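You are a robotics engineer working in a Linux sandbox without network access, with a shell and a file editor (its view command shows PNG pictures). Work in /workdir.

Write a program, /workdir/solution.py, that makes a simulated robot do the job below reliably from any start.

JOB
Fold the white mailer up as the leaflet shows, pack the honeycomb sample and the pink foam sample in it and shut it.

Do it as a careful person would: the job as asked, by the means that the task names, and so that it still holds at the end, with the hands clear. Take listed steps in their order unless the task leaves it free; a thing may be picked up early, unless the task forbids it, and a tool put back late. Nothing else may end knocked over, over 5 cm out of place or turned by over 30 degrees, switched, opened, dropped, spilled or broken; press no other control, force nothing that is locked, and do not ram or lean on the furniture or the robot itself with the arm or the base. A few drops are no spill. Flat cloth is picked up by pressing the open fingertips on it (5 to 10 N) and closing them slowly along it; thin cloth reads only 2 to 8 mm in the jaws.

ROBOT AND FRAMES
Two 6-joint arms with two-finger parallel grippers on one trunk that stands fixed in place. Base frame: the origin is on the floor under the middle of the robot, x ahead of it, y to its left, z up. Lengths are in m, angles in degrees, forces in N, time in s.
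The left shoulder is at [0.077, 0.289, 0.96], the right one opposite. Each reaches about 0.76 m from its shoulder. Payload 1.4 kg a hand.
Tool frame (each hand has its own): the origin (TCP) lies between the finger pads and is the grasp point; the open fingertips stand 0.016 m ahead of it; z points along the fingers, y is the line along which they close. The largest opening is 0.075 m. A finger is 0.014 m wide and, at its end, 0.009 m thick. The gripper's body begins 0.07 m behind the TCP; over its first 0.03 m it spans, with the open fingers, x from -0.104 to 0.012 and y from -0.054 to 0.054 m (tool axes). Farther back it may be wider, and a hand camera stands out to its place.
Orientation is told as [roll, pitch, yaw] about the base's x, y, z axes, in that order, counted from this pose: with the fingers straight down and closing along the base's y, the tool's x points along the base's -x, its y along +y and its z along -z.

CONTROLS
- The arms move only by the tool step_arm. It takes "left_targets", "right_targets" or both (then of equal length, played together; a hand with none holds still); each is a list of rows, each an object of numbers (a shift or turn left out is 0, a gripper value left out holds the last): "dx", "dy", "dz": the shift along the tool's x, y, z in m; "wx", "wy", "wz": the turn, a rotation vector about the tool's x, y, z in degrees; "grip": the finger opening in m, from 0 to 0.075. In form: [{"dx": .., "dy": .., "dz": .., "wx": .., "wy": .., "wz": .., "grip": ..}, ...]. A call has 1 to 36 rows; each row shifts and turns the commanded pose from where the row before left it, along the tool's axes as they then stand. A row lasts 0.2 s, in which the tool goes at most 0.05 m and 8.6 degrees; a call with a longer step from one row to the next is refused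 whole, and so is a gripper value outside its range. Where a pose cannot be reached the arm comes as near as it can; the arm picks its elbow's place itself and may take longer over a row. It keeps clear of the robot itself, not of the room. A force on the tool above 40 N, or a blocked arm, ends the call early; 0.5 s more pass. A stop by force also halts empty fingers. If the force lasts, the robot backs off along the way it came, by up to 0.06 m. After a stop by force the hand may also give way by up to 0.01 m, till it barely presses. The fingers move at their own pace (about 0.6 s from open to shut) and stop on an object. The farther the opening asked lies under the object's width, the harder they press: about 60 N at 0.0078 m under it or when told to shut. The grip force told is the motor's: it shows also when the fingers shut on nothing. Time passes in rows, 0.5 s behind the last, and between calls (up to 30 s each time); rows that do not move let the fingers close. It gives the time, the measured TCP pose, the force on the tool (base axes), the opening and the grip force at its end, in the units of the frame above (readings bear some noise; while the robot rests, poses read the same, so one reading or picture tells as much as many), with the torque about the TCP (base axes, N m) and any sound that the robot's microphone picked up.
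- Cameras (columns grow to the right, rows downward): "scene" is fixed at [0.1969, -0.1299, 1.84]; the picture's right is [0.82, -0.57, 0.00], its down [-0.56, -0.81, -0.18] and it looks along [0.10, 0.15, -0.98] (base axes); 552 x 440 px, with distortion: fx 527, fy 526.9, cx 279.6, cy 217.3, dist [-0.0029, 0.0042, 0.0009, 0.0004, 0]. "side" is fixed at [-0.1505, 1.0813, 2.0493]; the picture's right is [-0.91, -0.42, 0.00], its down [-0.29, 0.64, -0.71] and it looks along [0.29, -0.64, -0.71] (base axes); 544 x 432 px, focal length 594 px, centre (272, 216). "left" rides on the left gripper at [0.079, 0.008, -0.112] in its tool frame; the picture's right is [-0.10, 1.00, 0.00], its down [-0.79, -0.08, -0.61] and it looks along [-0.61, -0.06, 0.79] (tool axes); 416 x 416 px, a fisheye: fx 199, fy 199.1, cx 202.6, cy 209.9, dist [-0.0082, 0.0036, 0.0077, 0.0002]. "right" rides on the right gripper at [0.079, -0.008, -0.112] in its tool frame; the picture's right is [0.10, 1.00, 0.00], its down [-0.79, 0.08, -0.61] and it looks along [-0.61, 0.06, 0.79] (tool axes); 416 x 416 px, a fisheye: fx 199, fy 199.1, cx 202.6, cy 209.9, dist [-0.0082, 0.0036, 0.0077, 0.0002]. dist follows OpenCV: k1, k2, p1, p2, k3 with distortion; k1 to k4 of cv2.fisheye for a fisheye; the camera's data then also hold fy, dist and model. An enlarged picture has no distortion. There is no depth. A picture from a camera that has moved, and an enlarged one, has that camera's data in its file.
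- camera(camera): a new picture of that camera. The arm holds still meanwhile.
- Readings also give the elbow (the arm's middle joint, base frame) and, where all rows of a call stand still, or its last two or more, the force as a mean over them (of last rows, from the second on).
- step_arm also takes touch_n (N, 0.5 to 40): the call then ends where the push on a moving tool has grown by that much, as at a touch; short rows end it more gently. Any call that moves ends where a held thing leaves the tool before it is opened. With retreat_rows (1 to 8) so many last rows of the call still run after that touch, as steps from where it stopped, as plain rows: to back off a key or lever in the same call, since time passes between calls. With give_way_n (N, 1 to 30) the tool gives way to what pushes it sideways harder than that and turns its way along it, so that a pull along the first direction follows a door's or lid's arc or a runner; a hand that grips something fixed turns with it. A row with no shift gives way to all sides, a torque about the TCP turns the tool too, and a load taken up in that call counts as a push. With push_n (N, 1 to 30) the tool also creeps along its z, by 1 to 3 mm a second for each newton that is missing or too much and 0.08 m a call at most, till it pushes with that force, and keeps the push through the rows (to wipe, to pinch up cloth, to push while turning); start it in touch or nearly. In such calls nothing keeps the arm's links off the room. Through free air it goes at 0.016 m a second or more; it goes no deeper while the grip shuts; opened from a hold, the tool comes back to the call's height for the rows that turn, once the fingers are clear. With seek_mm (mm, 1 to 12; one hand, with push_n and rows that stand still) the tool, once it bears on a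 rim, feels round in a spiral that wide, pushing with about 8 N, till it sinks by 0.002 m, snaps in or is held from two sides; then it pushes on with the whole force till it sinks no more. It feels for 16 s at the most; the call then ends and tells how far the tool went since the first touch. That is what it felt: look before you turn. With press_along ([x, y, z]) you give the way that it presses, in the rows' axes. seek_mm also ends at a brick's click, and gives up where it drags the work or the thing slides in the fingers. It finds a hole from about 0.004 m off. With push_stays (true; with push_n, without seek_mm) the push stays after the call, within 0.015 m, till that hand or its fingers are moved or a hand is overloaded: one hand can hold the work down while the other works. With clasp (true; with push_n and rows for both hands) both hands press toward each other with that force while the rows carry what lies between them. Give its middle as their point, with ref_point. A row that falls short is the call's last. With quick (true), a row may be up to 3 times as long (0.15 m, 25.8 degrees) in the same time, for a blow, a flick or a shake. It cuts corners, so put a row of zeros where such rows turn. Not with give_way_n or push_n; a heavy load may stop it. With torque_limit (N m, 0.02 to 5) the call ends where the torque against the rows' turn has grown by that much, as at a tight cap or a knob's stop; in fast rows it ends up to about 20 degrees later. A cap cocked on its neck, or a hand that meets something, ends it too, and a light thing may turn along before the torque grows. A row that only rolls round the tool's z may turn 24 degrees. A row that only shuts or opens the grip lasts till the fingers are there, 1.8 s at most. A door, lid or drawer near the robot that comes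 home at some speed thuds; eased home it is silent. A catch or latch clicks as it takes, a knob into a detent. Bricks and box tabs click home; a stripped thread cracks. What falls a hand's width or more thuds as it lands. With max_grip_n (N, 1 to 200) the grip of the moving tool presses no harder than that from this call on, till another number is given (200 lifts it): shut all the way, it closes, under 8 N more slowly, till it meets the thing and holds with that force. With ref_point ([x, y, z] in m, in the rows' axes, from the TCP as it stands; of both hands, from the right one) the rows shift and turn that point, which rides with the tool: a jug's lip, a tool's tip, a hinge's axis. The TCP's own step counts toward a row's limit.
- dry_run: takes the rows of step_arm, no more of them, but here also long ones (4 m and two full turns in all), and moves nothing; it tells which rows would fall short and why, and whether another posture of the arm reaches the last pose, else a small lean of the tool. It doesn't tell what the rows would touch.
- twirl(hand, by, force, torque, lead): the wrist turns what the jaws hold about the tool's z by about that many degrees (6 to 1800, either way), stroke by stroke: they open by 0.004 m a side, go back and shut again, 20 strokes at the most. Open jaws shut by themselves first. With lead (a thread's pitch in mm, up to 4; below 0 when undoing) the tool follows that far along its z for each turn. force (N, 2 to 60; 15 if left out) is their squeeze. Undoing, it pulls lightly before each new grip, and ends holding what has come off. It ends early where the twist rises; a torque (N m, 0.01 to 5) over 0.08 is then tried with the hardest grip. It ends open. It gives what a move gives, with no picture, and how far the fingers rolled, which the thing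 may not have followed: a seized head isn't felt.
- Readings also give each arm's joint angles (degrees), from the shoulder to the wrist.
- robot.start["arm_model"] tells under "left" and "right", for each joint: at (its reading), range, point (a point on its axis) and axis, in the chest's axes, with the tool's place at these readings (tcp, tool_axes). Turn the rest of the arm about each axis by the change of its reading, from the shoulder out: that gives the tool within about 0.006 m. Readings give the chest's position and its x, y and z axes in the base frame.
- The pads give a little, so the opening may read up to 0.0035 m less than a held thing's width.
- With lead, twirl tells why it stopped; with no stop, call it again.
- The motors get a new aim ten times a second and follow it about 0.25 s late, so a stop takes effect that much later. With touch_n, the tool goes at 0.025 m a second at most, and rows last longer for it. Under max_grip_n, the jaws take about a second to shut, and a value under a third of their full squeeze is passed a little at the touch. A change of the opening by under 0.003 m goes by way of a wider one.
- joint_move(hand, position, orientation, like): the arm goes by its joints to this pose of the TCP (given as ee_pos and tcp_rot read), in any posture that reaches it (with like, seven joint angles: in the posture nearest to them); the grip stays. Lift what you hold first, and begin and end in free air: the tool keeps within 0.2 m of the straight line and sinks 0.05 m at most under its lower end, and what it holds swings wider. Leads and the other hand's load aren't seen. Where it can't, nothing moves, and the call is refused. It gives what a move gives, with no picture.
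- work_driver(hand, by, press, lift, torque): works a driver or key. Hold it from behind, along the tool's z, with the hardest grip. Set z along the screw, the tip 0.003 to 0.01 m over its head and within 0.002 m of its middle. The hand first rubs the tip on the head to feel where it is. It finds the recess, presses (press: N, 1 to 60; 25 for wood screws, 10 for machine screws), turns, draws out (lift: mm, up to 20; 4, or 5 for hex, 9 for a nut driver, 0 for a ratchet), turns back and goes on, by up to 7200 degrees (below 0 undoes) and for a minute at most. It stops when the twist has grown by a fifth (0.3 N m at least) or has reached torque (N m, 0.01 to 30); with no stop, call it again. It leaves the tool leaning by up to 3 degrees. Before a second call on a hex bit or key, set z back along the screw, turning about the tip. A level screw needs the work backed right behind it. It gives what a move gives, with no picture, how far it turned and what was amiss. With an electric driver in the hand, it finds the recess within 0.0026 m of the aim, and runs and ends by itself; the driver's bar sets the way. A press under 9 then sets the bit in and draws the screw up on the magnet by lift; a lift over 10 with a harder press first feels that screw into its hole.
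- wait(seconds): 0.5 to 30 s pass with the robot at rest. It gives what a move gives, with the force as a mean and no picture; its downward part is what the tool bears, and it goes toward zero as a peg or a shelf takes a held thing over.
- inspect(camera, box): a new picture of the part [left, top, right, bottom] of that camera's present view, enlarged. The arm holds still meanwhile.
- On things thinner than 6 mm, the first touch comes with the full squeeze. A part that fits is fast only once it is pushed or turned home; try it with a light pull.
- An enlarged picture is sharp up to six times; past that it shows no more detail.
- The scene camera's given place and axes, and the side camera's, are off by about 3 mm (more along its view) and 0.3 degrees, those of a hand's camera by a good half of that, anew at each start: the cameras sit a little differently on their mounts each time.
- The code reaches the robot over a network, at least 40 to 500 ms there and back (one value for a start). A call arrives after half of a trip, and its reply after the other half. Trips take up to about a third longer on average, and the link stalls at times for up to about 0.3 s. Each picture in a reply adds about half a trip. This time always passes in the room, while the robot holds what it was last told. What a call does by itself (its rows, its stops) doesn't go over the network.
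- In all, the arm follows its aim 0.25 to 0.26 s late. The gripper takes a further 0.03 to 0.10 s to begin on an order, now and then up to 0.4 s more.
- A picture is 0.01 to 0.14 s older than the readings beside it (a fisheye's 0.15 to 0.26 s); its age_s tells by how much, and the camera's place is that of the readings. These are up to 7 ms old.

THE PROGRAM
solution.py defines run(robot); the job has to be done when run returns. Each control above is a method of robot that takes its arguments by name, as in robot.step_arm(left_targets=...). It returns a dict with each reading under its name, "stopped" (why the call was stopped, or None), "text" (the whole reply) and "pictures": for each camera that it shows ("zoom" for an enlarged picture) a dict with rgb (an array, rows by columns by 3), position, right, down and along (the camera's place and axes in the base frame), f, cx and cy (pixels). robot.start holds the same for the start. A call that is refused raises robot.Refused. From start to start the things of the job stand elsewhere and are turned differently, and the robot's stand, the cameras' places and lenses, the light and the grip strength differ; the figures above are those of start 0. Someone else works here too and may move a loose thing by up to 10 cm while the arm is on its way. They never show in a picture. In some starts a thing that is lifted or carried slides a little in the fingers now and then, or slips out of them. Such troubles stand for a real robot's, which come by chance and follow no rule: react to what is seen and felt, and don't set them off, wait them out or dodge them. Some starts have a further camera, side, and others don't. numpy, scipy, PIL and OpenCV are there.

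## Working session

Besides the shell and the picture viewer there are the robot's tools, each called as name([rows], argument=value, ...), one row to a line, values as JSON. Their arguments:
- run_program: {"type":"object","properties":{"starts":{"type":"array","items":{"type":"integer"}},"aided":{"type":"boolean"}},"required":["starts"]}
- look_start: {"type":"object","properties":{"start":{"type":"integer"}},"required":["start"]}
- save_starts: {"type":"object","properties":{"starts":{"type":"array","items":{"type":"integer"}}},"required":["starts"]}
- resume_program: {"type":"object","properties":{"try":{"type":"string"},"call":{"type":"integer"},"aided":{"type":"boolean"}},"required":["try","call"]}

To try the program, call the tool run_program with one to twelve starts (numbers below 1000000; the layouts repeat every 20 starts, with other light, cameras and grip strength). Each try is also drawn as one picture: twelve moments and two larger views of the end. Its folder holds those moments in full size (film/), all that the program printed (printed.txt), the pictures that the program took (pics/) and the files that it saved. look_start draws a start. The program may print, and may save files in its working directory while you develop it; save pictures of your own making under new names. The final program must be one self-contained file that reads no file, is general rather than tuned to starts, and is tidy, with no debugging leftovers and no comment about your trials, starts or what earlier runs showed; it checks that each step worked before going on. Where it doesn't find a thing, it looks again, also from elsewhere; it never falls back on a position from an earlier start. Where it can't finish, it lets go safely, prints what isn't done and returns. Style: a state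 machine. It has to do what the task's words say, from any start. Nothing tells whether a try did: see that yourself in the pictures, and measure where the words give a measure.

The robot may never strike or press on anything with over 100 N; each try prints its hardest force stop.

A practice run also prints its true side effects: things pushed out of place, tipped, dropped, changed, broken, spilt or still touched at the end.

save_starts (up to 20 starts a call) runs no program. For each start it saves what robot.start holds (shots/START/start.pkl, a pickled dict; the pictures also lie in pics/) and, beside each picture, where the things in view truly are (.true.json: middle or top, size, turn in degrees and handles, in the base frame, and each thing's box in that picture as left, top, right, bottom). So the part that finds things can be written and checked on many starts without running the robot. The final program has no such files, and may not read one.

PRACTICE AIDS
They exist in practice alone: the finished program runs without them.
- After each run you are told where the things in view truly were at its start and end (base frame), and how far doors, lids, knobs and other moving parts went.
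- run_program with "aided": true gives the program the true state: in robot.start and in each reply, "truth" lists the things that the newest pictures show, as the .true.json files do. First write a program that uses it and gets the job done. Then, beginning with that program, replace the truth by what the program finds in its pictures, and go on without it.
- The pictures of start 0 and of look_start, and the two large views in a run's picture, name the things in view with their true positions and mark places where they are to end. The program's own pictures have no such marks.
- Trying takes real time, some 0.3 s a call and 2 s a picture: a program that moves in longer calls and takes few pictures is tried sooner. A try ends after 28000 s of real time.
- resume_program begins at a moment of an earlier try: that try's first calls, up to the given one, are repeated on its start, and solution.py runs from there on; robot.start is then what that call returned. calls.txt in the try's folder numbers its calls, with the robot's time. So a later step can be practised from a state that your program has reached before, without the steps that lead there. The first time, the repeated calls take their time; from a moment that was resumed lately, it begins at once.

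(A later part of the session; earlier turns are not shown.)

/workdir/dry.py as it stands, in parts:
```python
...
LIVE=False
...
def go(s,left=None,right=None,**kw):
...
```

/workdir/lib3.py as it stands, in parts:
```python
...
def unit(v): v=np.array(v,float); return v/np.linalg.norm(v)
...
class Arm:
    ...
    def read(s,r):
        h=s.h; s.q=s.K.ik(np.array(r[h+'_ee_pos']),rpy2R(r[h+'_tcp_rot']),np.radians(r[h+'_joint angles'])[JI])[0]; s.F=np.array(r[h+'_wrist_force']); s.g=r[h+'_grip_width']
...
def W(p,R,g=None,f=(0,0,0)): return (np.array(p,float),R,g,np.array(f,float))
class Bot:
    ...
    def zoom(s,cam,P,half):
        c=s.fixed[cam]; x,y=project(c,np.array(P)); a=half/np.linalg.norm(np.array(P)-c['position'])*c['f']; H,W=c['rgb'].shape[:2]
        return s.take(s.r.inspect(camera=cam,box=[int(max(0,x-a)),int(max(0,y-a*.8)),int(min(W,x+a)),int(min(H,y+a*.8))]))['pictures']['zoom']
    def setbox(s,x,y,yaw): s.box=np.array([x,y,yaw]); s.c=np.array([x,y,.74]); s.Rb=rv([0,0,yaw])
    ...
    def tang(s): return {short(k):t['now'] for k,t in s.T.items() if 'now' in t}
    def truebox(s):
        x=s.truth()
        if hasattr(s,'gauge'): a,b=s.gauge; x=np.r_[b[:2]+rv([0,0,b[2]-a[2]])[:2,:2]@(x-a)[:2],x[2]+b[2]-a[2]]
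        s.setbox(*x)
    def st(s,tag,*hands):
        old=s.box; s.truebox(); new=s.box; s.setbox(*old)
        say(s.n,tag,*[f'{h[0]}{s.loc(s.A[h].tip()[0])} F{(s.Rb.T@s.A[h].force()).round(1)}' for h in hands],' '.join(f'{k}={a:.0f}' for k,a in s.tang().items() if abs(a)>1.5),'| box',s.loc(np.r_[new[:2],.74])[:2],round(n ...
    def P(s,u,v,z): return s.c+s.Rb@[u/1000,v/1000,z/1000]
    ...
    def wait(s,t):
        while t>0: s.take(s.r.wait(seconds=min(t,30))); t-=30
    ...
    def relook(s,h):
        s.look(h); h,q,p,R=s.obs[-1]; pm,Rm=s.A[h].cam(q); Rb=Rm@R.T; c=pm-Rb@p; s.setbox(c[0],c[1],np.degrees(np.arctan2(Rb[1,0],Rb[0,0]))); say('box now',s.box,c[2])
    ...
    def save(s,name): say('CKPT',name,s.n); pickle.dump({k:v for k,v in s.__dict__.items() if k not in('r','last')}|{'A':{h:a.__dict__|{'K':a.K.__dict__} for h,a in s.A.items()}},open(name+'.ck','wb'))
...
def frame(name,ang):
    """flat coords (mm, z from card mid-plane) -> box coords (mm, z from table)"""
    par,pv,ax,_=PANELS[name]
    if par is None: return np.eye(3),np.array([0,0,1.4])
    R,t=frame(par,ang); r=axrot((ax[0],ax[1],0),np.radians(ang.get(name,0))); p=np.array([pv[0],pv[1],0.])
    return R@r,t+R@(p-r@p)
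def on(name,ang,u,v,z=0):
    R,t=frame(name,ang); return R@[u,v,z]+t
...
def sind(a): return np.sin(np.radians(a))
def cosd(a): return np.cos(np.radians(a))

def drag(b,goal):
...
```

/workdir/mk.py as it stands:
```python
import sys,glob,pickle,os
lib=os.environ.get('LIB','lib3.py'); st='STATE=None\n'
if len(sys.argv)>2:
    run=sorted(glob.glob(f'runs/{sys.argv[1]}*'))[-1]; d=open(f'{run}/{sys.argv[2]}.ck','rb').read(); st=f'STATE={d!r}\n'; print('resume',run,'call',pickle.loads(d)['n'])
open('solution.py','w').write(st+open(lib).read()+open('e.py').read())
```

```bash
cd /workdir
cat > e.py <<'E'
I=np.interp
def press(b,h,w,f=14):
    p,R,g,_=w; b.go(**{h:[(p+[0,0,.05],R,g,_),(p+[0,0,.006],R,g,_)]},v=.03,w=8); b.go(**{h:[W(p,R,g,(0,0,-f))]},v=.008); b.st('hold',h)
def unpress(b,h,w,*more):
    p,R,g,_=w; b.go(**{h:[W(p+[0,0,.002],R,g),W(p+[0,0,.03],R,g),*more]},v=.03,w=8)
def steps(b,h,fn,T,ang,every=1,**kw):
    for i in range(0,len(T),every):
        b.ang=[ang(t) for t in T[i:i+every]]; b.go(**{h:[fn(t) for t in T[i:i+every]]},**kw); b.st(T[i:i+every][-1],h)
    b.ang=b.ang[-1]
def back(b):
    B=b.B; hold=B(-10,0,6,90,(-30,15),0); b.ang={}; press(b,'right',hold)
    A=lambda th:{'back':th,'lid':I(th,[0,12,100],[0,7,4])}
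    def at(th,n=None,gap=0,dz=None):
        n=I(th,[0,3,20,50,80],[3.5,5,5,2,0]) if n is None else n; dz=I(th,[0,10,25,60],[0,1.8,1.8,.5]) if dz is None else dz
        p=on('lid',A(th),-97,202,-1.4)+[0,7+gap,-I(th,[15,60,90],[0,3,12])]; d=unit(p-[-10,40,0]); return B(*p,0,(0,I(th,[0,40],[6,0])),0,-n*d+[0,0,dz])
    b.go(left=[B(-99,216,60,0,(0,6),0)],w=8,v=.03); b.go(left=[B(-99,216,8,0,(0,6)),at(0,0,6,-2)],v=.008); b.st('down','left')
    b.go(left=[at(0,3.5,0,-2)],v=.003); b.st('slide','left')
    steps(b,'left',at,[0,2,4,6,8,10,12,15,18,22,26,30,35,40,45,50,55,60,70,80,90,100],A,2,v=.008)
    b.ang={'back':50}; b.go(left=[at(t,0,10+(100-t)/4) for t in(90,80,70,60,50)]); b.st('rest','left')
    if LIVE and b.tang()['back']<20: return
    unpress(b,'right',hold,B(150,10,80,0,(-35,0))); b.truebox(); th0=b.tang()['back'] if LIVE else 49
    hold=B(148,15,6,0,(-35,0),0); press(b,'right',hold)
    A=lambda th:{'back':th,'lid':I(th,[th0,140],[0,6]),'tuck':I(th,[th0,140],[0,2])}
    def at(th,n=None,gap=0):
        n=I(th,[50,80],[1,0]) if n is None else n; p=on('tuck',A(th),30,I(th,[90,110],[264.5,250]),-1.4)+[0,I(th,[90,140],[7,4])+gap,I(th,[90,110,140],[-14,0,2])]
        return B(*p,0,(0,I(th,[50,80],[12,0])),0,-n*unit(p-[30,51,0]))
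    w=at(th0,0,15); b.go(left=[B(-97,215,200),(w[0]+[0,0,.04],)+w[1:],w])
    steps(b,'left',at,[th0]+list(range(int(th0)+5,141,5))+[141],A,3)
    b.zoom('side',b.P(0,0,30),.25); b.wait(30); b.st('held','left')
    b.ang=[A(max(t,82)) for t in range(130,69,-10)]; b.go(left=[at(t,0) for t in range(130,69,-10)]); b.ang={'back':82}; b.go(left=[B(30,110,260),B(-120,0,260),B(-150,-60,150)],v=.04); unpress(b,'right',hold,B(170,-20,130,0,(-30,0))); b.st('rest'); b.truebox()
def front(b):
    B=b.B; S={'back':82}; b.ang=S; hold=B(0,-14,6,90,(-36,-5),0); b.go(right=[B(130,-20,130,90,(-36,0))],v=.03,w=8); press(b,'right',hold); u=-30
    A=lambda th:S|{'front':th}
    def at(th,n=None,gap=0,dz=None):
        n=I(th,[0,5,20,50,80],[3.5,7,7,3,0]) if n is None else n; dz=I(th,[0,10,25,50],[0,3.5,3.5,1]) if dz is None else dz
        return B(u,-51.5-59*cosd(th)-gap-I(th,[30,90],[5,7]),59*sind(th)-I(th,[40,90],[0,12]),-90,(0,I(th,[15,70],[0,22])),0,(0,n*cosd(th)+I(th,[50,90],[0,2]),-n*sind(th)+dz))
    b.go(left=[B(u-40,-125,80,-90,g=0),B(u,-125,40,-90)],w=8,v=.03); b.go(left=[B(u,-122,8,-90),at(0,0,6,-1.5)],v=.008); b.st('down','left')
    b.go(left=[at(0,3.5,0,-1.5)],v=.003); b.st('slide','left')
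    steps(b,'left',at,[0,2,4,6,8,10,12,15,18,22,26,30,35,40,45,50,55,60,70,80,90,95],A,2,v=.004)
    b.ang=A(46); b.go(left=[B(u,-85,45,-90,(0,22)),B(u,-112,35,-90,(0,15))]); b.st('rest','left')
    if LIVE and b.tang()['front']<20: return
    unpress(b,'right',hold,B(150,10,90,90,(-36,0)),B(170,10,70,0,(-45,0))); b.truebox(); th0=b.tang()['front'] if LIVE else 46
    hold=B(148,15,7,0,(-45,0),0); press(b,'right',hold); u=45
    def at(th):
        p=on('front',A(th),u,-51.5-I(th,[45,90],[48,50]),-6.5); return B(*p,-90,(0,I(th,[45,90,140],[28,20,20])),0,frame('front',A(th))[0][:,2]*(th-th0)*.035)
    b.go(left=[B(u,-115,30,-90,(0,22))]); steps(b,'left',at,list(range(int(th0),141,5))+[141],A,3)
    b.zoom('side',b.P(0,0,30),.25); b.wait(30); b.st('held','left')
    T=range(130,69,-10); b.ang=[A(max(t,82)) for t in T]; b.go(left=[at(t)[:3]+(np.zeros(3),) for t in T]); b.ang=A(82); b.go(left=[B(0,-100,110,-90),B(-150,-60,150)],v=.04,w=8); unpress(b,'right',hold,B(170,-20,130,0,(-30,0))); b.st('rest'); b.truebox()
def run(robot):
    b=Bot(robot); b.relook('left'); back(b); b.save('back')
    if LIVE and b.tang()['back']<60: return
    front(b); b.save('front')
E
python3 dry.py 020 base | grep -v '|' | cut -c1-200 | awk '!s[$1 $2]++' | head -20; python3 mk.py 020 base
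```

```text
   ! ik short left 23.6 [ 3. 74. 24. 75. 91.  5.]
16 {'l': '24..24 75..75 91..91 5..5'}  (50, 'fore', 'wrist', 0)
17 {'l': '21..21 70..70 91..91 5..5'}  (31, 'fore', 'wrist', 0)
8 {'l': '1..21 70..81 91..91 5..5'}  (26, 'fore', 'wrist', 1)
19 {'l': '18..75 67..88 90..90 5..6'}  (37, 'cam', 'wrist', 0)
27 {'l': '1..24 78..88 90..94 5..18'}  
30 {'l': '16..107 59..88 90..92 20..32'}  
3 {'r': '68..71 20..27 64..64 -33..-33'} r.wrist/tuck=1@1 
37 {'l': '140..141 29..40 90..90 -60..-51'} r.wrist/tuck=-1@0 (11, 'wrist', 'wrist', 1)
38 {'l': '141..141 19..19 90..90 -52..-52'} r.wrist/tuck=-1@0 (17, 'body', 'body', 0)
40 {'l': '150..151 7..12 101..105 -49..-46'} r.wrist/tuck=-1@0 (25, 'body', 'body', 0)
5 {'r': '69..106 10..24 50..64 -47..33'} r.wrist/tuck=0@0 (38, 'body', 'body', 1)
46 {'l': '141..141 10..10 109..109 -31..-31'} l.body/slab=6@0 
resume runs/020_start19 call 36
```

```bash
cd /workdir; python3 - <<'E'
s=open('e.py').read()
s=s.replace("hold=B(0,-14,6,90,(-36,-5),0)","hold=B(15,-14,6,90,(-38,3),0)").replace("press(b,'right',hold); u=-30","press(b,'right',hold); u=-42")
s=s.replace("b=Bot(robot); b.relook('left'); back(b)","""b=Bot(robot)
    if LIVE: drag(b,np.array([.36,.17,-76]))
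    else: b.setbox(.36,.17,-76)
    b.go(left=[b.B(-150,0,120,0,(20,0))],right=[b.B(150,0,120,0,(-20,0))],v=.04,w=8,hold=5); b.relook('left'); b.save('base'); back(b)""")
s=s.replace("I(th,[0,40],[6,0])","I(th,[0,30,70],[3,8,0])").replace("0,(0,6)","0,(0,3)").replace("I(th,[50,80],[12,0])","I(th,[50,90],[20,0])")
open('e.py','w').write(s)
E
python3 dry.py 020 base | grep -v '|' | cut -c1-200 | awk '!s[$1 $2]++' | head -20; python3 mk.py 020 base
```

```text
8 {'l': '94..102 58..61 90..90 18..19'} r.wrist/tuck=-1@1 r.body/lid=4@1 r.body/tuck=5@1 (16, 'body', 'wrist', 1)
19 {'l': '59..90 62..69 90..91 14..17'}  (37, 'body', 'wrist', 0)
   ! ik short left 59.8 [-3. 55. 33. 77. 90. 13.]
27 {'l': '18..42 64..81 90..99 13..27'}  
30 {'l': '24..123 58..84 90..90 13..31'}  
37 {'l': '139..142 29..40 90..90 -38..-32'}  (10, 'wrist', 'wrist', 1)
38 {'l': '140..140 19..19 90..90 -34..-34'}  (4, 'body', 'body', 0)
40 {'l': '146..146 14..18 104..110 -28..-26'} l.body/slab=5@1 (8, 'body', 'body', 0)
5 {'r': '78..84 13..38 45..62 -65..13'} l.body/slab=5@0 (24, 'body', 'body', 0)
3 {'r': '76..77 27..33 46..46 17..17'} l.body/slab=5@0 
46 {'l': '129..129 21..21 112..112 -14..-14'} l.body/slab=7@0 
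resume runs/020_start19 call 36
```

```bash
cd /workdir && ls
```

```text
cal.pkl
dry.py
e.py
e_front.py
e_lift.py
geo.py
kin0.py
lib0.py
lib1.py
lib2.py
lib3.py
mk.py
model.py
off.py
opt.py
pics
rect.py
runs
sheet.py
shots
solution.py
start0
t1.py
t10.py
t11.py
t12.py
t13.py
t2.py
t3.py
t4.py
t5.py
t6.py
t7.py
t8.py
t9.py
tab.py
top.py
v
vis0.py
```

```bash
cd /workdir && cat lib3.py
```

```text
import numpy as np, pickle, cv2
from scipy.spatial.transform import Rotation as Rot
from scipy.optimize import least_squares
np.set_printoptions(precision=4,suppress=True,linewidth=200)
LIVE=True
R0=np.diag([-1.,1,-1]); HANDS=('left','right')
def rpy2R(a): return Rot.from_euler('xyz',a,degrees=True).as_matrix()@R0
def R2rpy(R): return Rot.from_matrix(R@R0).as_euler('xyz',degrees=True)
def rv(v): return cv2.Rodrigues(np.radians(np.array(v,float)))[0]
def rexp(v): return cv2.Rodrigues(np.array(v,float))[0]
def rlog(R): return Rot.from_matrix(R).as_rotvec()
def unit(v): v=np.array(v,float); return v/np.linalg.norm(v)
TXT=open('log.txt','w')
def say(*a): print(*a,file=TXT,flush=True)
JI=[0,1,3,4,5,6]
def axrot(a,t):
    K=np.array([[0,-a[2],a[1]],[a[2],0,-a[0]],[-a[1],a[0],0]]); return np.eye(3)+np.sin(t)*K+(1-np.cos(t))*K@K
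class Kin:
    def __init__(s,start,h):
        m=start['arm_model'][h]; C=np.array(start['chest axes']).T; o=np.array(start['chest position'])
        s.q0=np.radians(m['at'])[JI]; s.lim=np.radians(m['range'])[JI]
        s.pt=np.array(m['point'])[JI]@C.T+o; a=np.array(m['axis'])[JI]@C.T; s.ax=a/np.linalg.norm(a,axis=1)[:,None]
        s.p0=C@m['tcp']+o; u,_,vt=np.linalg.svd(C@np.array(m['tool_axes']).T); s.R0=u@vt
    def fk(s,q,full=False):
        R=np.eye(3); t=np.zeros(3); pts=np.zeros((6,3)); axs=np.zeros((6,3))
        for j in range(6):
            pts[j]=R@s.pt[j]+t; axs[j]=R@s.ax[j]; R=R@axrot(s.ax[j],q[j]-s.q0[j]); t=pts[j]-R@s.pt[j]
        p=R@s.p0+t; R=R@s.R0
        if full: return p,R,np.vstack([np.cross(axs,p-pts).T,axs.T]),pts
        return p,R
    def ik(s,p,R,q,n=30):
        q=np.array(q,float)
        for i in range(n):
            pq,Rq,J,_=s.fk(q,True); e=np.r_[p-pq,Rot.from_matrix(R@Rq.T).as_rotvec()*.2]; J[3:]*=.2
            if np.linalg.norm(e)<2e-5: break
            d=J.T@np.linalg.solve(J@J.T+1e-5*np.eye(6),e); q=np.clip(q+d*min(1,.4/np.abs(d).max()),s.lim[:,0],s.lim[:,1])
        return q,np.linalg.norm(e)
HALF=[(0,-99.7),(6,-101.3),(9.5,-105),(11,-110.7),(96.2,-110.7),(96.2,-108.8),(118,-107),(143,-92.7),(143,-59),(139,-54.8),(138,-53.9),(158.7,-53.2),(158.7,-49),(222,-46),(222,-10),(224.7,-8),(224.7,8),(222,10),(222,46),(158.7,49),(158.7,53.2),(138,53.9),(139,55),(143,59),(143,93),(118,107.5),(96,109),(96,115),(104,118),(113,124),(122,133),(130,145),(137.3,156.5),(137.3,187.3),(88,204.5),(88,211.5),(82.8,211.5),(82.8,243),(81.5,251),(76.5,258),(69,263),(61,264.5),(0,264.5)]
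OUT=np.array(HALF+[(-u,v) for u,v in HALF[-2:0:-1]])/1000
def samples(poly,step,minlen=0.008):
    P=[];N=[]
    for a,b in zip(poly,np.roll(poly,-1,0)):
        L=np.linalg.norm(b-a)
        if L<minlen: continue
        n=max(1,int(L/step)); t=(b-a)/L
        for i in range(n): P.append(a+(b-a)*(i+.5)/n); N.append([t[1],-t[0]])
    return np.array(P),np.array(N)
def project(c,P,pos=None,Rc=None):
    if pos is None: pos=np.array(c['position']); Rc=camR(c)
    q=(P-pos)@Rc
    if c.get('model')=='fisheye':
        r=np.hypot(q[...,0],q[...,1])+1e-12; t=np.arctan2(r,q[...,2]); k=c['dist']; t2=t*t
        s=t*(1+t2*(k[0]+t2*(k[1]+t2*(k[2]+t2*k[3]))))/r; x=q[...,0]*s; y=q[...,1]*s
    else:
        z=np.maximum(q[...,2],1e-6); x=q[...,0]/z; y=q[...,1]/z
        if c.get('dist') is not None:
            k=c['dist']; r2=x*x+y*y; s=1+r2*(k[0]+r2*(k[1]+r2*k[4]))
            x,y=x*s+2*k[2]*x*y+k[3]*(r2+2*x*x),y*s+k[2]*(r2+2*y*y)+2*k[3]*x*y
    return np.stack([x*c['f']+c['cx'],y*c.get('fy',c['f'])+c['cy']],-1)
def camR(c):
    u,_,vt=np.linalg.svd(np.array([c['right'],c['down'],c['along']]).T); return u@vt
def classes(rgb):
    im=rgb.astype(np.float32)+1; R,G,B=im[...,0],im[...,1],im[...,2]
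    gr=np.log(G/R); lum=np.log(G)
    m=(gr>0.13)&(G>40)&(G>B*0.95)
    g0=np.median(gr[m]); l0=np.median(lum[m])
    w=(lum>l0+0.35)&(np.abs(np.log(B/G))<0.3)&(gr>-0.2); gw=np.median(gr[w]); lw=np.median(lum[w])
    t=np.clip((gr-gw)/(g0-gw),0,1)
    table=np.clip(t*3-1,0,1)*np.clip((lum-l0+1.0)*3,0,1)
    card=np.clip(2-t*3,0,1)*np.clip((lum-l0)*5,0,1)
    return card,table,R
def samp(im,xy): return cv2.remap(im,xy[...,0].astype(np.float32),xy[...,1].astype(np.float32),cv2.INTER_LINEAR,borderValue=0)
def fit_cam(c,P,N,pos,Rc,ranges=(25,18,12,8,5,3,3,2.5)):
    card,table,R=classes(c['rgb']); pos0=pos.copy()
    for rg in ranges:
        out=((pos-P)*N).sum(1)>0; Q=P.copy(); Q[out,2]-=0.0028
        x=project(c,Q,pos,Rc); T=np.cross([0,0,1.],N); t=project(c,Q+T*1e-3,pos,Rc)-x; n=np.stack([t[:,1],-t[:,0]],1); n/=np.linalg.norm(n,axis=1)[:,None]
        n*=np.sign(((project(c,Q+N*1e-3,pos,Rc)-x)*n).sum(1))[:,None]
        Q[out,2]+=0.0014; x=project(c,Q,pos,Rc)
        s=np.arange(-rg,rg+.01,.5); X=x[:,None]+s[None,:,None]*n[:,None]; nn=n[:,None]
        gr=samp(R,X-nn*.75)-samp(R,X+nn*.75)
        sc=samp(card,X-nn*2.5)*samp(table,X+nn*2.5)*gr
        k=np.clip((sc*np.exp(-.5*(s/rg)**2)).argmax(1),1,len(s)-2); i=np.arange(len(x)); ok=sc[i,k]>8
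        a,b,d=gr[i,k-1],gr[i,k],gr[i,k+1]; off=s[k]+.5*np.clip((a-d)/(2*(a-2*b+d)-1e-6),-1,1)
        J=np.zeros((len(x),6))
        for j in range(6):
            e=np.zeros(6); e[j]=1e-4
            J[:,j]=((project(c,Q,pos+e[:3],Rot.from_rotvec(e[3:]).as_matrix()@Rc)-x)*n).sum(1)/1e-4
        d=np.zeros(6); sg=max(rg/5,.5)
        for it in range(6):
            r=off-J@d; w=ok/(1+(r/sg)**2)**(1 if it<3 else 2)
            H=J.T@(J*w[:,None])/sg**2+np.diag([1/.01**2]*3+[1/.1**2]*3)
            d=np.linalg.solve(H,J.T@(w*off)/sg**2)
        pos=pos+d[:3]; Rc=Rot.from_rotvec(d[3:]).as_matrix()@Rc
    good=ok&(np.abs(r)<1)
    return pos,Rc,int(good.sum()),float(np.sqrt(np.mean(r[good]**2))),np.sqrt(np.diag(np.linalg.inv(H))),(x+n*off[:,None])[good]
def blank_pts(cx,cy,yaw):
    P,N=samples(OUT,0.005); Rb=rv([0,0,yaw])
    return np.c_[P,np.zeros(len(P))]@Rb.T+[cx,cy,0.7428],np.c_[N,np.zeros(len(N))]@Rb.T
PLAY=np.radians([.33,1.05,.7,.7,.75,.5]); KP=np.array([80,80,80,10,10,10.]); TIP=np.array([0,0,.016])
class Arm:
    def __init__(s,start,h):
        s.h=h; s.K=Kin(start,h); s.off=np.zeros(6); s.mount=np.zeros(6); s.side=np.zeros(6); s.push=np.zeros(3); s.trim=np.zeros(6)
        c=start['pictures'][h]; p,R=np.array(start[h+'_ee_pos']),rpy2R(start[h+'_tcp_rot']); s.cp=R.T@(c['position']-p); s.cR=R.T@camR(c)
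        s.read(start); s.cmd=(p,R); s.qd=s.q.copy(); s.ext=s.q.copy()
    def read(s,r):
        h=s.h; s.q=s.K.ik(np.array(r[h+'_ee_pos']),rpy2R(r[h+'_tcp_rot']),np.radians(r[h+'_joint angles'])[JI])[0]; s.F=np.array(r[h+'_wrist_force']); s.g=r[h+'_grip_width']
    def tip(s,q=None):
        p,R=s.K.fk((s.q if q is None else q)+s.off); return p+R@TIP,R
    def cam(s,q=None,off=None,mount=None):
        m=s.mount if mount is None else mount; p,R=s.K.fk((s.q if q is None else q)+(s.off if off is None else off)); return p+R@(s.cp+m[:3]),R@rexp(m[3:])@s.cR
    def solve(s,p,R,q=None):
        q,e=s.K.ik(p-R@TIP,R,(s.qd if q is None else q)+s.off); return q-s.off,e
    def force(s):
        p,R,J,_=s.K.fk(s.q,True); A=(J[:3]+np.cross(J[3:].T,R@TIP).T).T; w=1/(PLAY*KP)
        return np.linalg.lstsq(A*w[:,None],(s.q-s.qc+PLAY*s.side)*KP*w,rcond=None)[0]
    def command(s,q,push):
        for j in range(6):
            d=q[j]-s.ext[j]
            if d*s.side[j]>0: s.ext[j]=q[j]
            elif abs(d)>.001: s.side[j]=np.sign(d); s.ext[j]=q[j]
        s.qd=q; s.push=push
        p,R,J,_=s.K.fk(q,True)
        s.qc=np.clip(q+PLAY*s.side+s.trim+J.T@np.r_[push,np.cross(R@TIP,push)]/KP,s.K.lim[:,0]+.01,s.K.lim[:,1]-.01)
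        return s.K.fk(s.qc)
def W(p,R,g=None,f=(0,0,0)): return (np.array(p,float),R,g,np.array(f,float))
class Bot:
    def __init__(s,robot):
        s.r=robot; s.last=robot.start
        if STATE:
            s.A={h:Arm.__new__(Arm) for h in HANDS}
            for a in s.A.values(): a.K=Kin.__new__(Kin)
            s.load(); s.take(robot.start); s.n-=1
            if 'stops so far' in robot.start['text']: say('REPLAY HAD STOPS')
            for h in HANDS: s.sync(h)
            return
        s.A={h:Arm(robot.start,h) for h in HANDS}; s.obs=[]; s.T={}; s.take(robot.start); s.n=0
        s.fixed={k:{a:(b if a!='rgb' else b[:,:,:0]) for a,b in c.items()} for k,c in robot.start['pictures'].items() if k in('scene','side')}
    def take(s,r):
        s.last=r; s.n=getattr(s,'n',0)+1
        if 'left_ee_pos' in r:
            for a in s.A.values(): a.read(r)
        for t in r.get('truth',[]): s.T[t['name'].replace('white mailer ','')]=t
        return r
    def sync(s,h,p=None,R=None):
        a=s.A[h]
        if p is None: q=a.q
        else: q=a.solve(np.array(p),R,a.q)[0]
        p,R=a.K.fk(q); s.take(s.r.joint_move(hand=h,position=list(map(float,p)),orientation=list(map(float,R2rpy(R)))))
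        a.cmd=(p,R); a.qd=q.copy(); a.ext=q.copy(); a.side[:]=0; a.push=np.zeros(3); a.qc=q.copy()
    def send(s,poses,hold=0,**kw):
        rows={h:[] for h in poses}; n=len(next(iter(poses.values())))
        for i in range(n):
            k=1
            for h in poses:
                (p,R),g=poses[h][i]; p0,R0_=s.A[h].cmd; k=max(k,int(np.ceil(max(np.linalg.norm(p-p0)/.048,np.linalg.norm(rlog(R0_.T@R))/.146))))
            for h in poses:
                (p,R),g=poses[h][i]; p0,Ra=s.A[h].cmd; w=rlog(Ra.T@R)/k
                for j in range(k):
                    d=(Ra@rexp(w*j)).T@(p-p0)/k; row=dict(zip(('dx','dy','dz','wx','wy','wz'),map(float,np.r_[d,np.degrees(w)])))
                    if g is not None: row['grip']=float(g)
                    rows[h].append(row)
                s.A[h].cmd=(p,R)
        for h in rows: rows[h]+=[{}]*hold
        for i in range(0,len(next(iter(rows.values()))),36):
            r=s.take(s.r.step_arm(**{h+'_targets':x[i:i+36] for h,x in rows.items()},**kw))
            t=[l for l in r['text'].split('\n') if not l.startswith(('left_','right_','chest','time','left joints','right joints','stops so far'))]
            if t or r['stopped']: say('   !',s.n,t,r['stopped'])
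            if r['stopped'] or 'out of reach' in r['text']: raise RuntimeError('stopped')
    def go(s,left=None,right=None,v=.02,w=5,hold=2,**kw):
        ways={h:x for h,x in(('left',left),('right',right)) if x}; poses={h:[] for h in ways}
        for i in range(max(map(len,ways.values()))):
            seg={}; n=1
            for h,x in ways.items():
                a=s.A[h]; p0,Ra=a.tip(a.qd); p,R,g,f=x[min(i,len(x)-1)]; dr=rlog(Ra.T@R); seg[h]=(p0,Ra,a.push,p,dr,g,f)
                n=max(n,int(np.ceil(max(np.linalg.norm(p-p0)/v,np.degrees(np.linalg.norm(dr))/w,np.linalg.norm(f-a.push)/3)-.01)))
            for h,(p0,Ra,f0,p,dr,g,f) in seg.items():
                a=s.A[h]
                for k in range(1,n+1):
                    q,e=a.solve(p0+(p-p0)*k/n,Ra@rexp(dr*k/n))
                    if e>.001 and k==n: say('   ! ik short',h,round(e*1000,1),np.degrees(q).round())
                    poses[h].append((a.command(q,f0+(f-f0)*k/n),g))
        s.send(poses,hold,**kw)
    def settle(s,*hands,n=2,tol=.0015):
        for it in range(n):
            poses={}
            for h in hands:
                a=s.A[h]; e=a.qd-a.q
                if np.linalg.norm(a.tip()[0]-a.tip(a.qd)[0])<tol: continue
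                for j in range(6):
                    if abs(e[j])<.002: continue
                    if np.sign(e[j])==a.side[j]: a.trim[j]+=e[j]
                    else: a.side[j]=np.sign(e[j]); a.trim[j]=0
                poses[h]=[(a.command(a.qd,a.push),None)]
            if not poses: break
            s.send(poses,2)
        for h in hands: s.A[h].trim[:]=0
    def pic(s,h):
        c=s.take(s.r.camera(camera=h))['pictures'][h]; a=s.A[h]; R=camR(c)@a.cR.T
        c['q']=a.K.ik(np.array(c['position'])-R@a.cp,R,a.q)[0]; return c
    def zoom(s,cam,P,half):
        c=s.fixed[cam]; x,y=project(c,np.array(P)); a=half/np.linalg.norm(np.array(P)-c['position'])*c['f']; H,W=c['rgb'].shape[:2]
        return s.take(s.r.inspect(camera=cam,box=[int(max(0,x-a)),int(max(0,y-a*.8)),int(min(W,x+a)),int(min(H,y+a*.8))]))['pictures']['zoom']
    def setbox(s,x,y,yaw): s.box=np.array([x,y,yaw]); s.c=np.array([x,y,.74]); s.Rb=rv([0,0,yaw])
    def truth(s):
        T={short(t['name'].replace('white mailer ','')):t for t in s.last.get('truth',[])}; m=s.T['white mailer']; x0=np.r_[m['centre'][:2],m['yaw']]
        A=s.tang(); O=[((0,0),m['centre'][:2])]
        for k,p in(('front',(0,-51.5)),('back',(0,51.5)),('outerL',(-98.4,0)),('outerR',(98.4,0)),('topL',(-157.2,0)),('topR',(157.2,0)),('innerL',(-164,0)),('innerR',(164,0)),('lid',(0,110.4)),('tuck',(0,209.9))):
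            if k in T: O.append((on(k,A,*p)[:2]/1000,T[k]['pivot'][:2]))
        return least_squares(lambda x:np.r_[np.concatenate([rv([0,0,x[2]])[:2,:2]@p+x[:2]-q for p,q in O]),(x[2]-x0[2])*.001],x0).x
    def tang(s): return {short(k):t['now'] for k,t in s.T.items() if 'now' in t}
    def truebox(s):
        x=s.truth()
        if hasattr(s,'gauge'): a,b=s.gauge; x=np.r_[b[:2]+rv([0,0,b[2]-a[2]])[:2,:2]@(x-a)[:2],x[2]+b[2]-a[2]]
        s.setbox(*x)
    def st(s,tag,*hands):
        old=s.box; s.truebox(); new=s.box; s.setbox(*old)
        say(s.n,tag,*[f'{h[0]}{s.loc(s.A[h].tip()[0])} F{(s.Rb.T@s.A[h].force()).round(1)}' for h in hands],' '.join(f'{k}={a:.0f}' for k,a in s.tang().items() if abs(a)>1.5),'| box',s.loc(np.r_[new[:2],.74])[:2],round(new[2]-old[2],1),s.T['white mailer']['tilt'] or '')
    def P(s,u,v,z): return s.c+s.Rb@[u/1000,v/1000,z/1000]
    def O(s,spin=0,lean=(0,0)):
        """lean: (toward +u, toward +v) of the pointing direction, deg; spin about vertical first"""
        return s.Rb@rv([lean[1],-lean[0],0])@rv([0,0,90+spin])@R0
    def B(s,u,v,z,spin=0,lean=(0,0),g=None,f=(0,0,0)): return W(s.P(u,v,z),s.O(spin,lean),g,s.Rb@np.array(f,float))
    def X(s,p,R,g=None,f=(0,0,0)): return W(s.P(*p),s.Rb@R,g,s.Rb@np.array(f,float))
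    def wait(s,t):
        while t>0: s.take(s.r.wait(seconds=min(t,30))); t-=30
    def loc(s,p): return (s.Rb.T@(p-s.c)*1000).round(1)
    def look(s,h):
        c=s.pic(h); P,N=blank_pts(*s.box); pos,Rc,n,rms,sd,X=fit_cam(c,P,N,*s.A[h].cam(c['q']))
        if n>100: s.obs.append((h,c['q'],s.Rb.T@(pos-s.c),s.Rb.T@Rc))
        say('look',h,n,round(rms,2),((pos-s.A[h].cam(c['q'])[0])*1000).round(1))
    def relook(s,h):
        s.look(h); h,q,p,R=s.obs[-1]; pm,Rm=s.A[h].cam(q); Rb=Rm@R.T; c=pm-Rb@p; s.setbox(c[0],c[1],np.degrees(np.arctan2(Rb[1,0],Rb[0,0]))); say('box now',s.box,c[2])
    def calibrate(s):
        pr=np.array(([.03]*6+[.0015]*3+[.003]*3)*2+[.01,.01,1.]); b0=s.box.copy()
        def f(x):
            Rb=rv([0,0,b0[2]+x[26]]); c=np.r_[b0[:2]+x[24:26],.74]; r=[x/pr]
            for h,q,p,R in s.obs:
                y=x[:12] if h=='left' else x[12:24]; pm,Rm=s.A[h].cam(q,y[:6],y[6:]); r+=[(c+Rb@p-pm)/.0006,rlog(Rb@R@Rm.T)/.003]
            return np.concatenate(r)
        x=least_squares(f,np.zeros(27),loss='soft_l1',f_scale=2).x; s.setbox(*(b0+x[24:]))
        for h,y in zip(HANDS,(x[:12],x[12:24])): s.A[h].off=y[:6]; s.A[h].mount=y[6:]; say('cal',h,np.degrees(y[:6]).round(2),(y[6:9]*1e3).round(1))
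        say('box',s.box,x[24:],'rms',f(x)[27:].std().round(2))
    def show(s,h,tag=''):
        a=s.A[h]; p,R=a.tip(); say(s.n,tag,h[0],'tip',s.loc(p),'err',(s.Rb.T@(p-a.tip(a.qd)[0])*1000).round(1),'F',(s.Rb.T@a.F).round(1),'Fe',(s.Rb.T@a.force()).round(1),'g',round(a.g*1000,1))
    def angles(s,*names):
        T={t['name'].replace('white mailer ',''):t for t in s.last.get('truth',[])}; m=T.get('white mailer')
        say('    box',m and '%s %s %s'%(s.loc(np.array(m['centre'])),m['yaw'],m['tilt']),{short(k):t['now'] for k,t in T.items() if 'now' in t and abs(t['now'])>.5})
    def load(s):
        d=pickle.loads(STATE); A=d.pop('A'); s.__dict__.update(d)
        for h in HANDS:
            k=A[h].pop('K'); s.A[h].__dict__.update(A[h]); s.A[h].K.__dict__.update(k)
    def save(s,name): say('CKPT',name,s.n); pickle.dump({k:v for k,v in s.__dict__.items() if k not in('r','last')}|{'A':{h:a.__dict__|{'K':a.K.__dict__} for h,a in s.A.items()}},open(name+'.ck','wb'))
def startup(b):
    b.truebox()
    for h in HANDS: b.sync(h)
    park={'left':W([.3,.42,.95],R0,0),'right':W([.28,-.27,.95],R0,0)}
    b.go(left=[park['left']],right=[park['right']],v=.04,w=8)
    for h,sg in(('left',-1),('right',1)):
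        for u,v,z,sp,lean in[(80,60,130,0,(-15,10)),(150,0,70,40,(-35,0)),(40,100,70,-50,(0,10)),(0,20,60,0,(0,30)),(60,90,60,70,(-20,10))]:
            b.go(**{h:[b.B(sg*u,v,z,sg*sp,(sg*lean[0],lean[1]))]},v=.04,w=8,hold=5); b.look(h)
        b.go(**{h:[park[h]]},v=.04,w=8)
    t=b.truth(); b.calibrate(); b.gauge=(t,b.box.copy()); return park
def short(k):
    w=k.split(); sd={'left':'L','right':'R'}.get(w[0],'')
    if sd: w=w[1:]
    return (w[0][0]+'ear' if w[-1]=='ear' else w[-1] if w[-1] in('top','wing') else w[0])+sd
def mirror(poly,su=1,sv=1): return [(su*u,sv*v) for u,v in poly]
def rect(u0,u1,v0,v1): return [(u0,v0),(u1,v0),(u1,v1),(u0,v1)]
EAR=[(95,54.8),(139,54.8),(143,59),(143,93),(118,107.3),(95,109)]
WING=[(87.2,114),(96,115),(104,118),(113,124),(122,133),(130,145),(137.3,156.5),(137.3,187.3),(87.2,204.5)]
TUCK=[(82.8,209.9),(82.8,243),(81.5,251),(76.5,258),(69,263),(61,264.5)]
PANELS={'base':(None,(0,0),(1,0),rect(-98.4,98.4,-51.5,51.5)),
 'front':('base',(0,-51.5),(-1,0),rect(-95,95,-110.7,-51.5)),
 'back':('base',(0,51.5),(1,0),rect(-95,95,51.5,110.4)),
 'lid':('back',(0,110.4),(1,0),rect(-87.2,87.2,110.4,209.9)),
 'tuck':('lid',(0,209.9),(1,0),TUCK+mirror(TUCK,-1)[::-1])}
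for _s,_k in((-1,'L'),(1,'R')):
    PANELS.update({'fear'+_k:('front',(_s*95,0),(0,-_s),mirror(EAR,_s,-1)),'bear'+_k:('back',(_s*95,0),(0,-_s),mirror(EAR,_s)),
     'outer'+_k:('base',(_s*98.4,0),(0,-_s),mirror(rect(98.4,157.2,-53.2,53.2),_s)),'top'+_k:('outer'+_k,(_s*157.2,0),(0,-_s),mirror(rect(157.2,164,-49,49),_s)),
     'inner'+_k:('top'+_k,(_s*164,0),(0,-_s),mirror([(164,-49),(222,-46),(222,46),(164,49)],_s)),'wing'+_k:('lid',(_s*87.2,0),(0,-_s),mirror(WING,_s))})
def frame(name,ang):
    """flat coords (mm, z from card mid-plane) -> box coords (mm, z from table)"""
    par,pv,ax,_=PANELS[name]
    if par is None: return np.eye(3),np.array([0,0,1.4])
    R,t=frame(par,ang); r=axrot((ax[0],ax[1],0),np.radians(ang.get(name,0))); p=np.array([pv[0],pv[1],0.])
    return R@r,t+R@(p-r@p)
def on(name,ang,u,v,z=0):
    R,t=frame(name,ang); return R@[u,v,z]+t
def aim(z,x):
    z=unit(z); y=unit(np.cross(z,x)); return np.c_[np.cross(y,z),y,z]
def sind(a): return np.sin(np.radians(a))
def cosd(a): return np.cos(np.radians(a))

def drag(b,goal):
    for it in range(3):
        b.truebox(); d=goal-b.box; say('drag',b.box)
        if np.linalg.norm(d[:2])<.01 and abs(d[2])<2.5: return
        x0=b.box.copy(); H=lambda s,z,f=(0,0,0):b.B(s*128,0,z,0,(-s*25,0),0,f)
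        b.go(left=[H(-1,70),H(-1,15)],right=[H(1,70),H(1,15)],v=.04,w=8)
        b.go(left=[H(-1,6),H(-1,4,(0,0,-9))],right=[H(1,6),H(1,4,(0,0,-9))],v=.008); ways={'left':[],'right':[]}
        n=int(max(np.linalg.norm(d[:2])/.008,abs(d[2])/3))+1
        for k in range(n+1):
            for h,s in(('left',-1),('right',1)):
                b.setbox(*(x0+d*(k+1)/n)); p1=H(s,4)[0]; b.setbox(*(x0+d*k/n)); p,R,g,f=H(s,4); ways[h].append((p,R,g,unit(p1-p)*4.5+[0,0,-9]))
        b.go(**ways); b.st('dragged','left','right'); P={h:b.A[h].tip() for h in HANDS}
        b.go(**{h:[W(P[h][0],ways[h][-1][1],0,(0,0,-7)),W(P[h][0]+[0,0,.004],ways[h][-1][1]),W(P[h][0]+[0,0,.05],ways[h][-1][1])] for h in HANDS})
    b.truebox()
```

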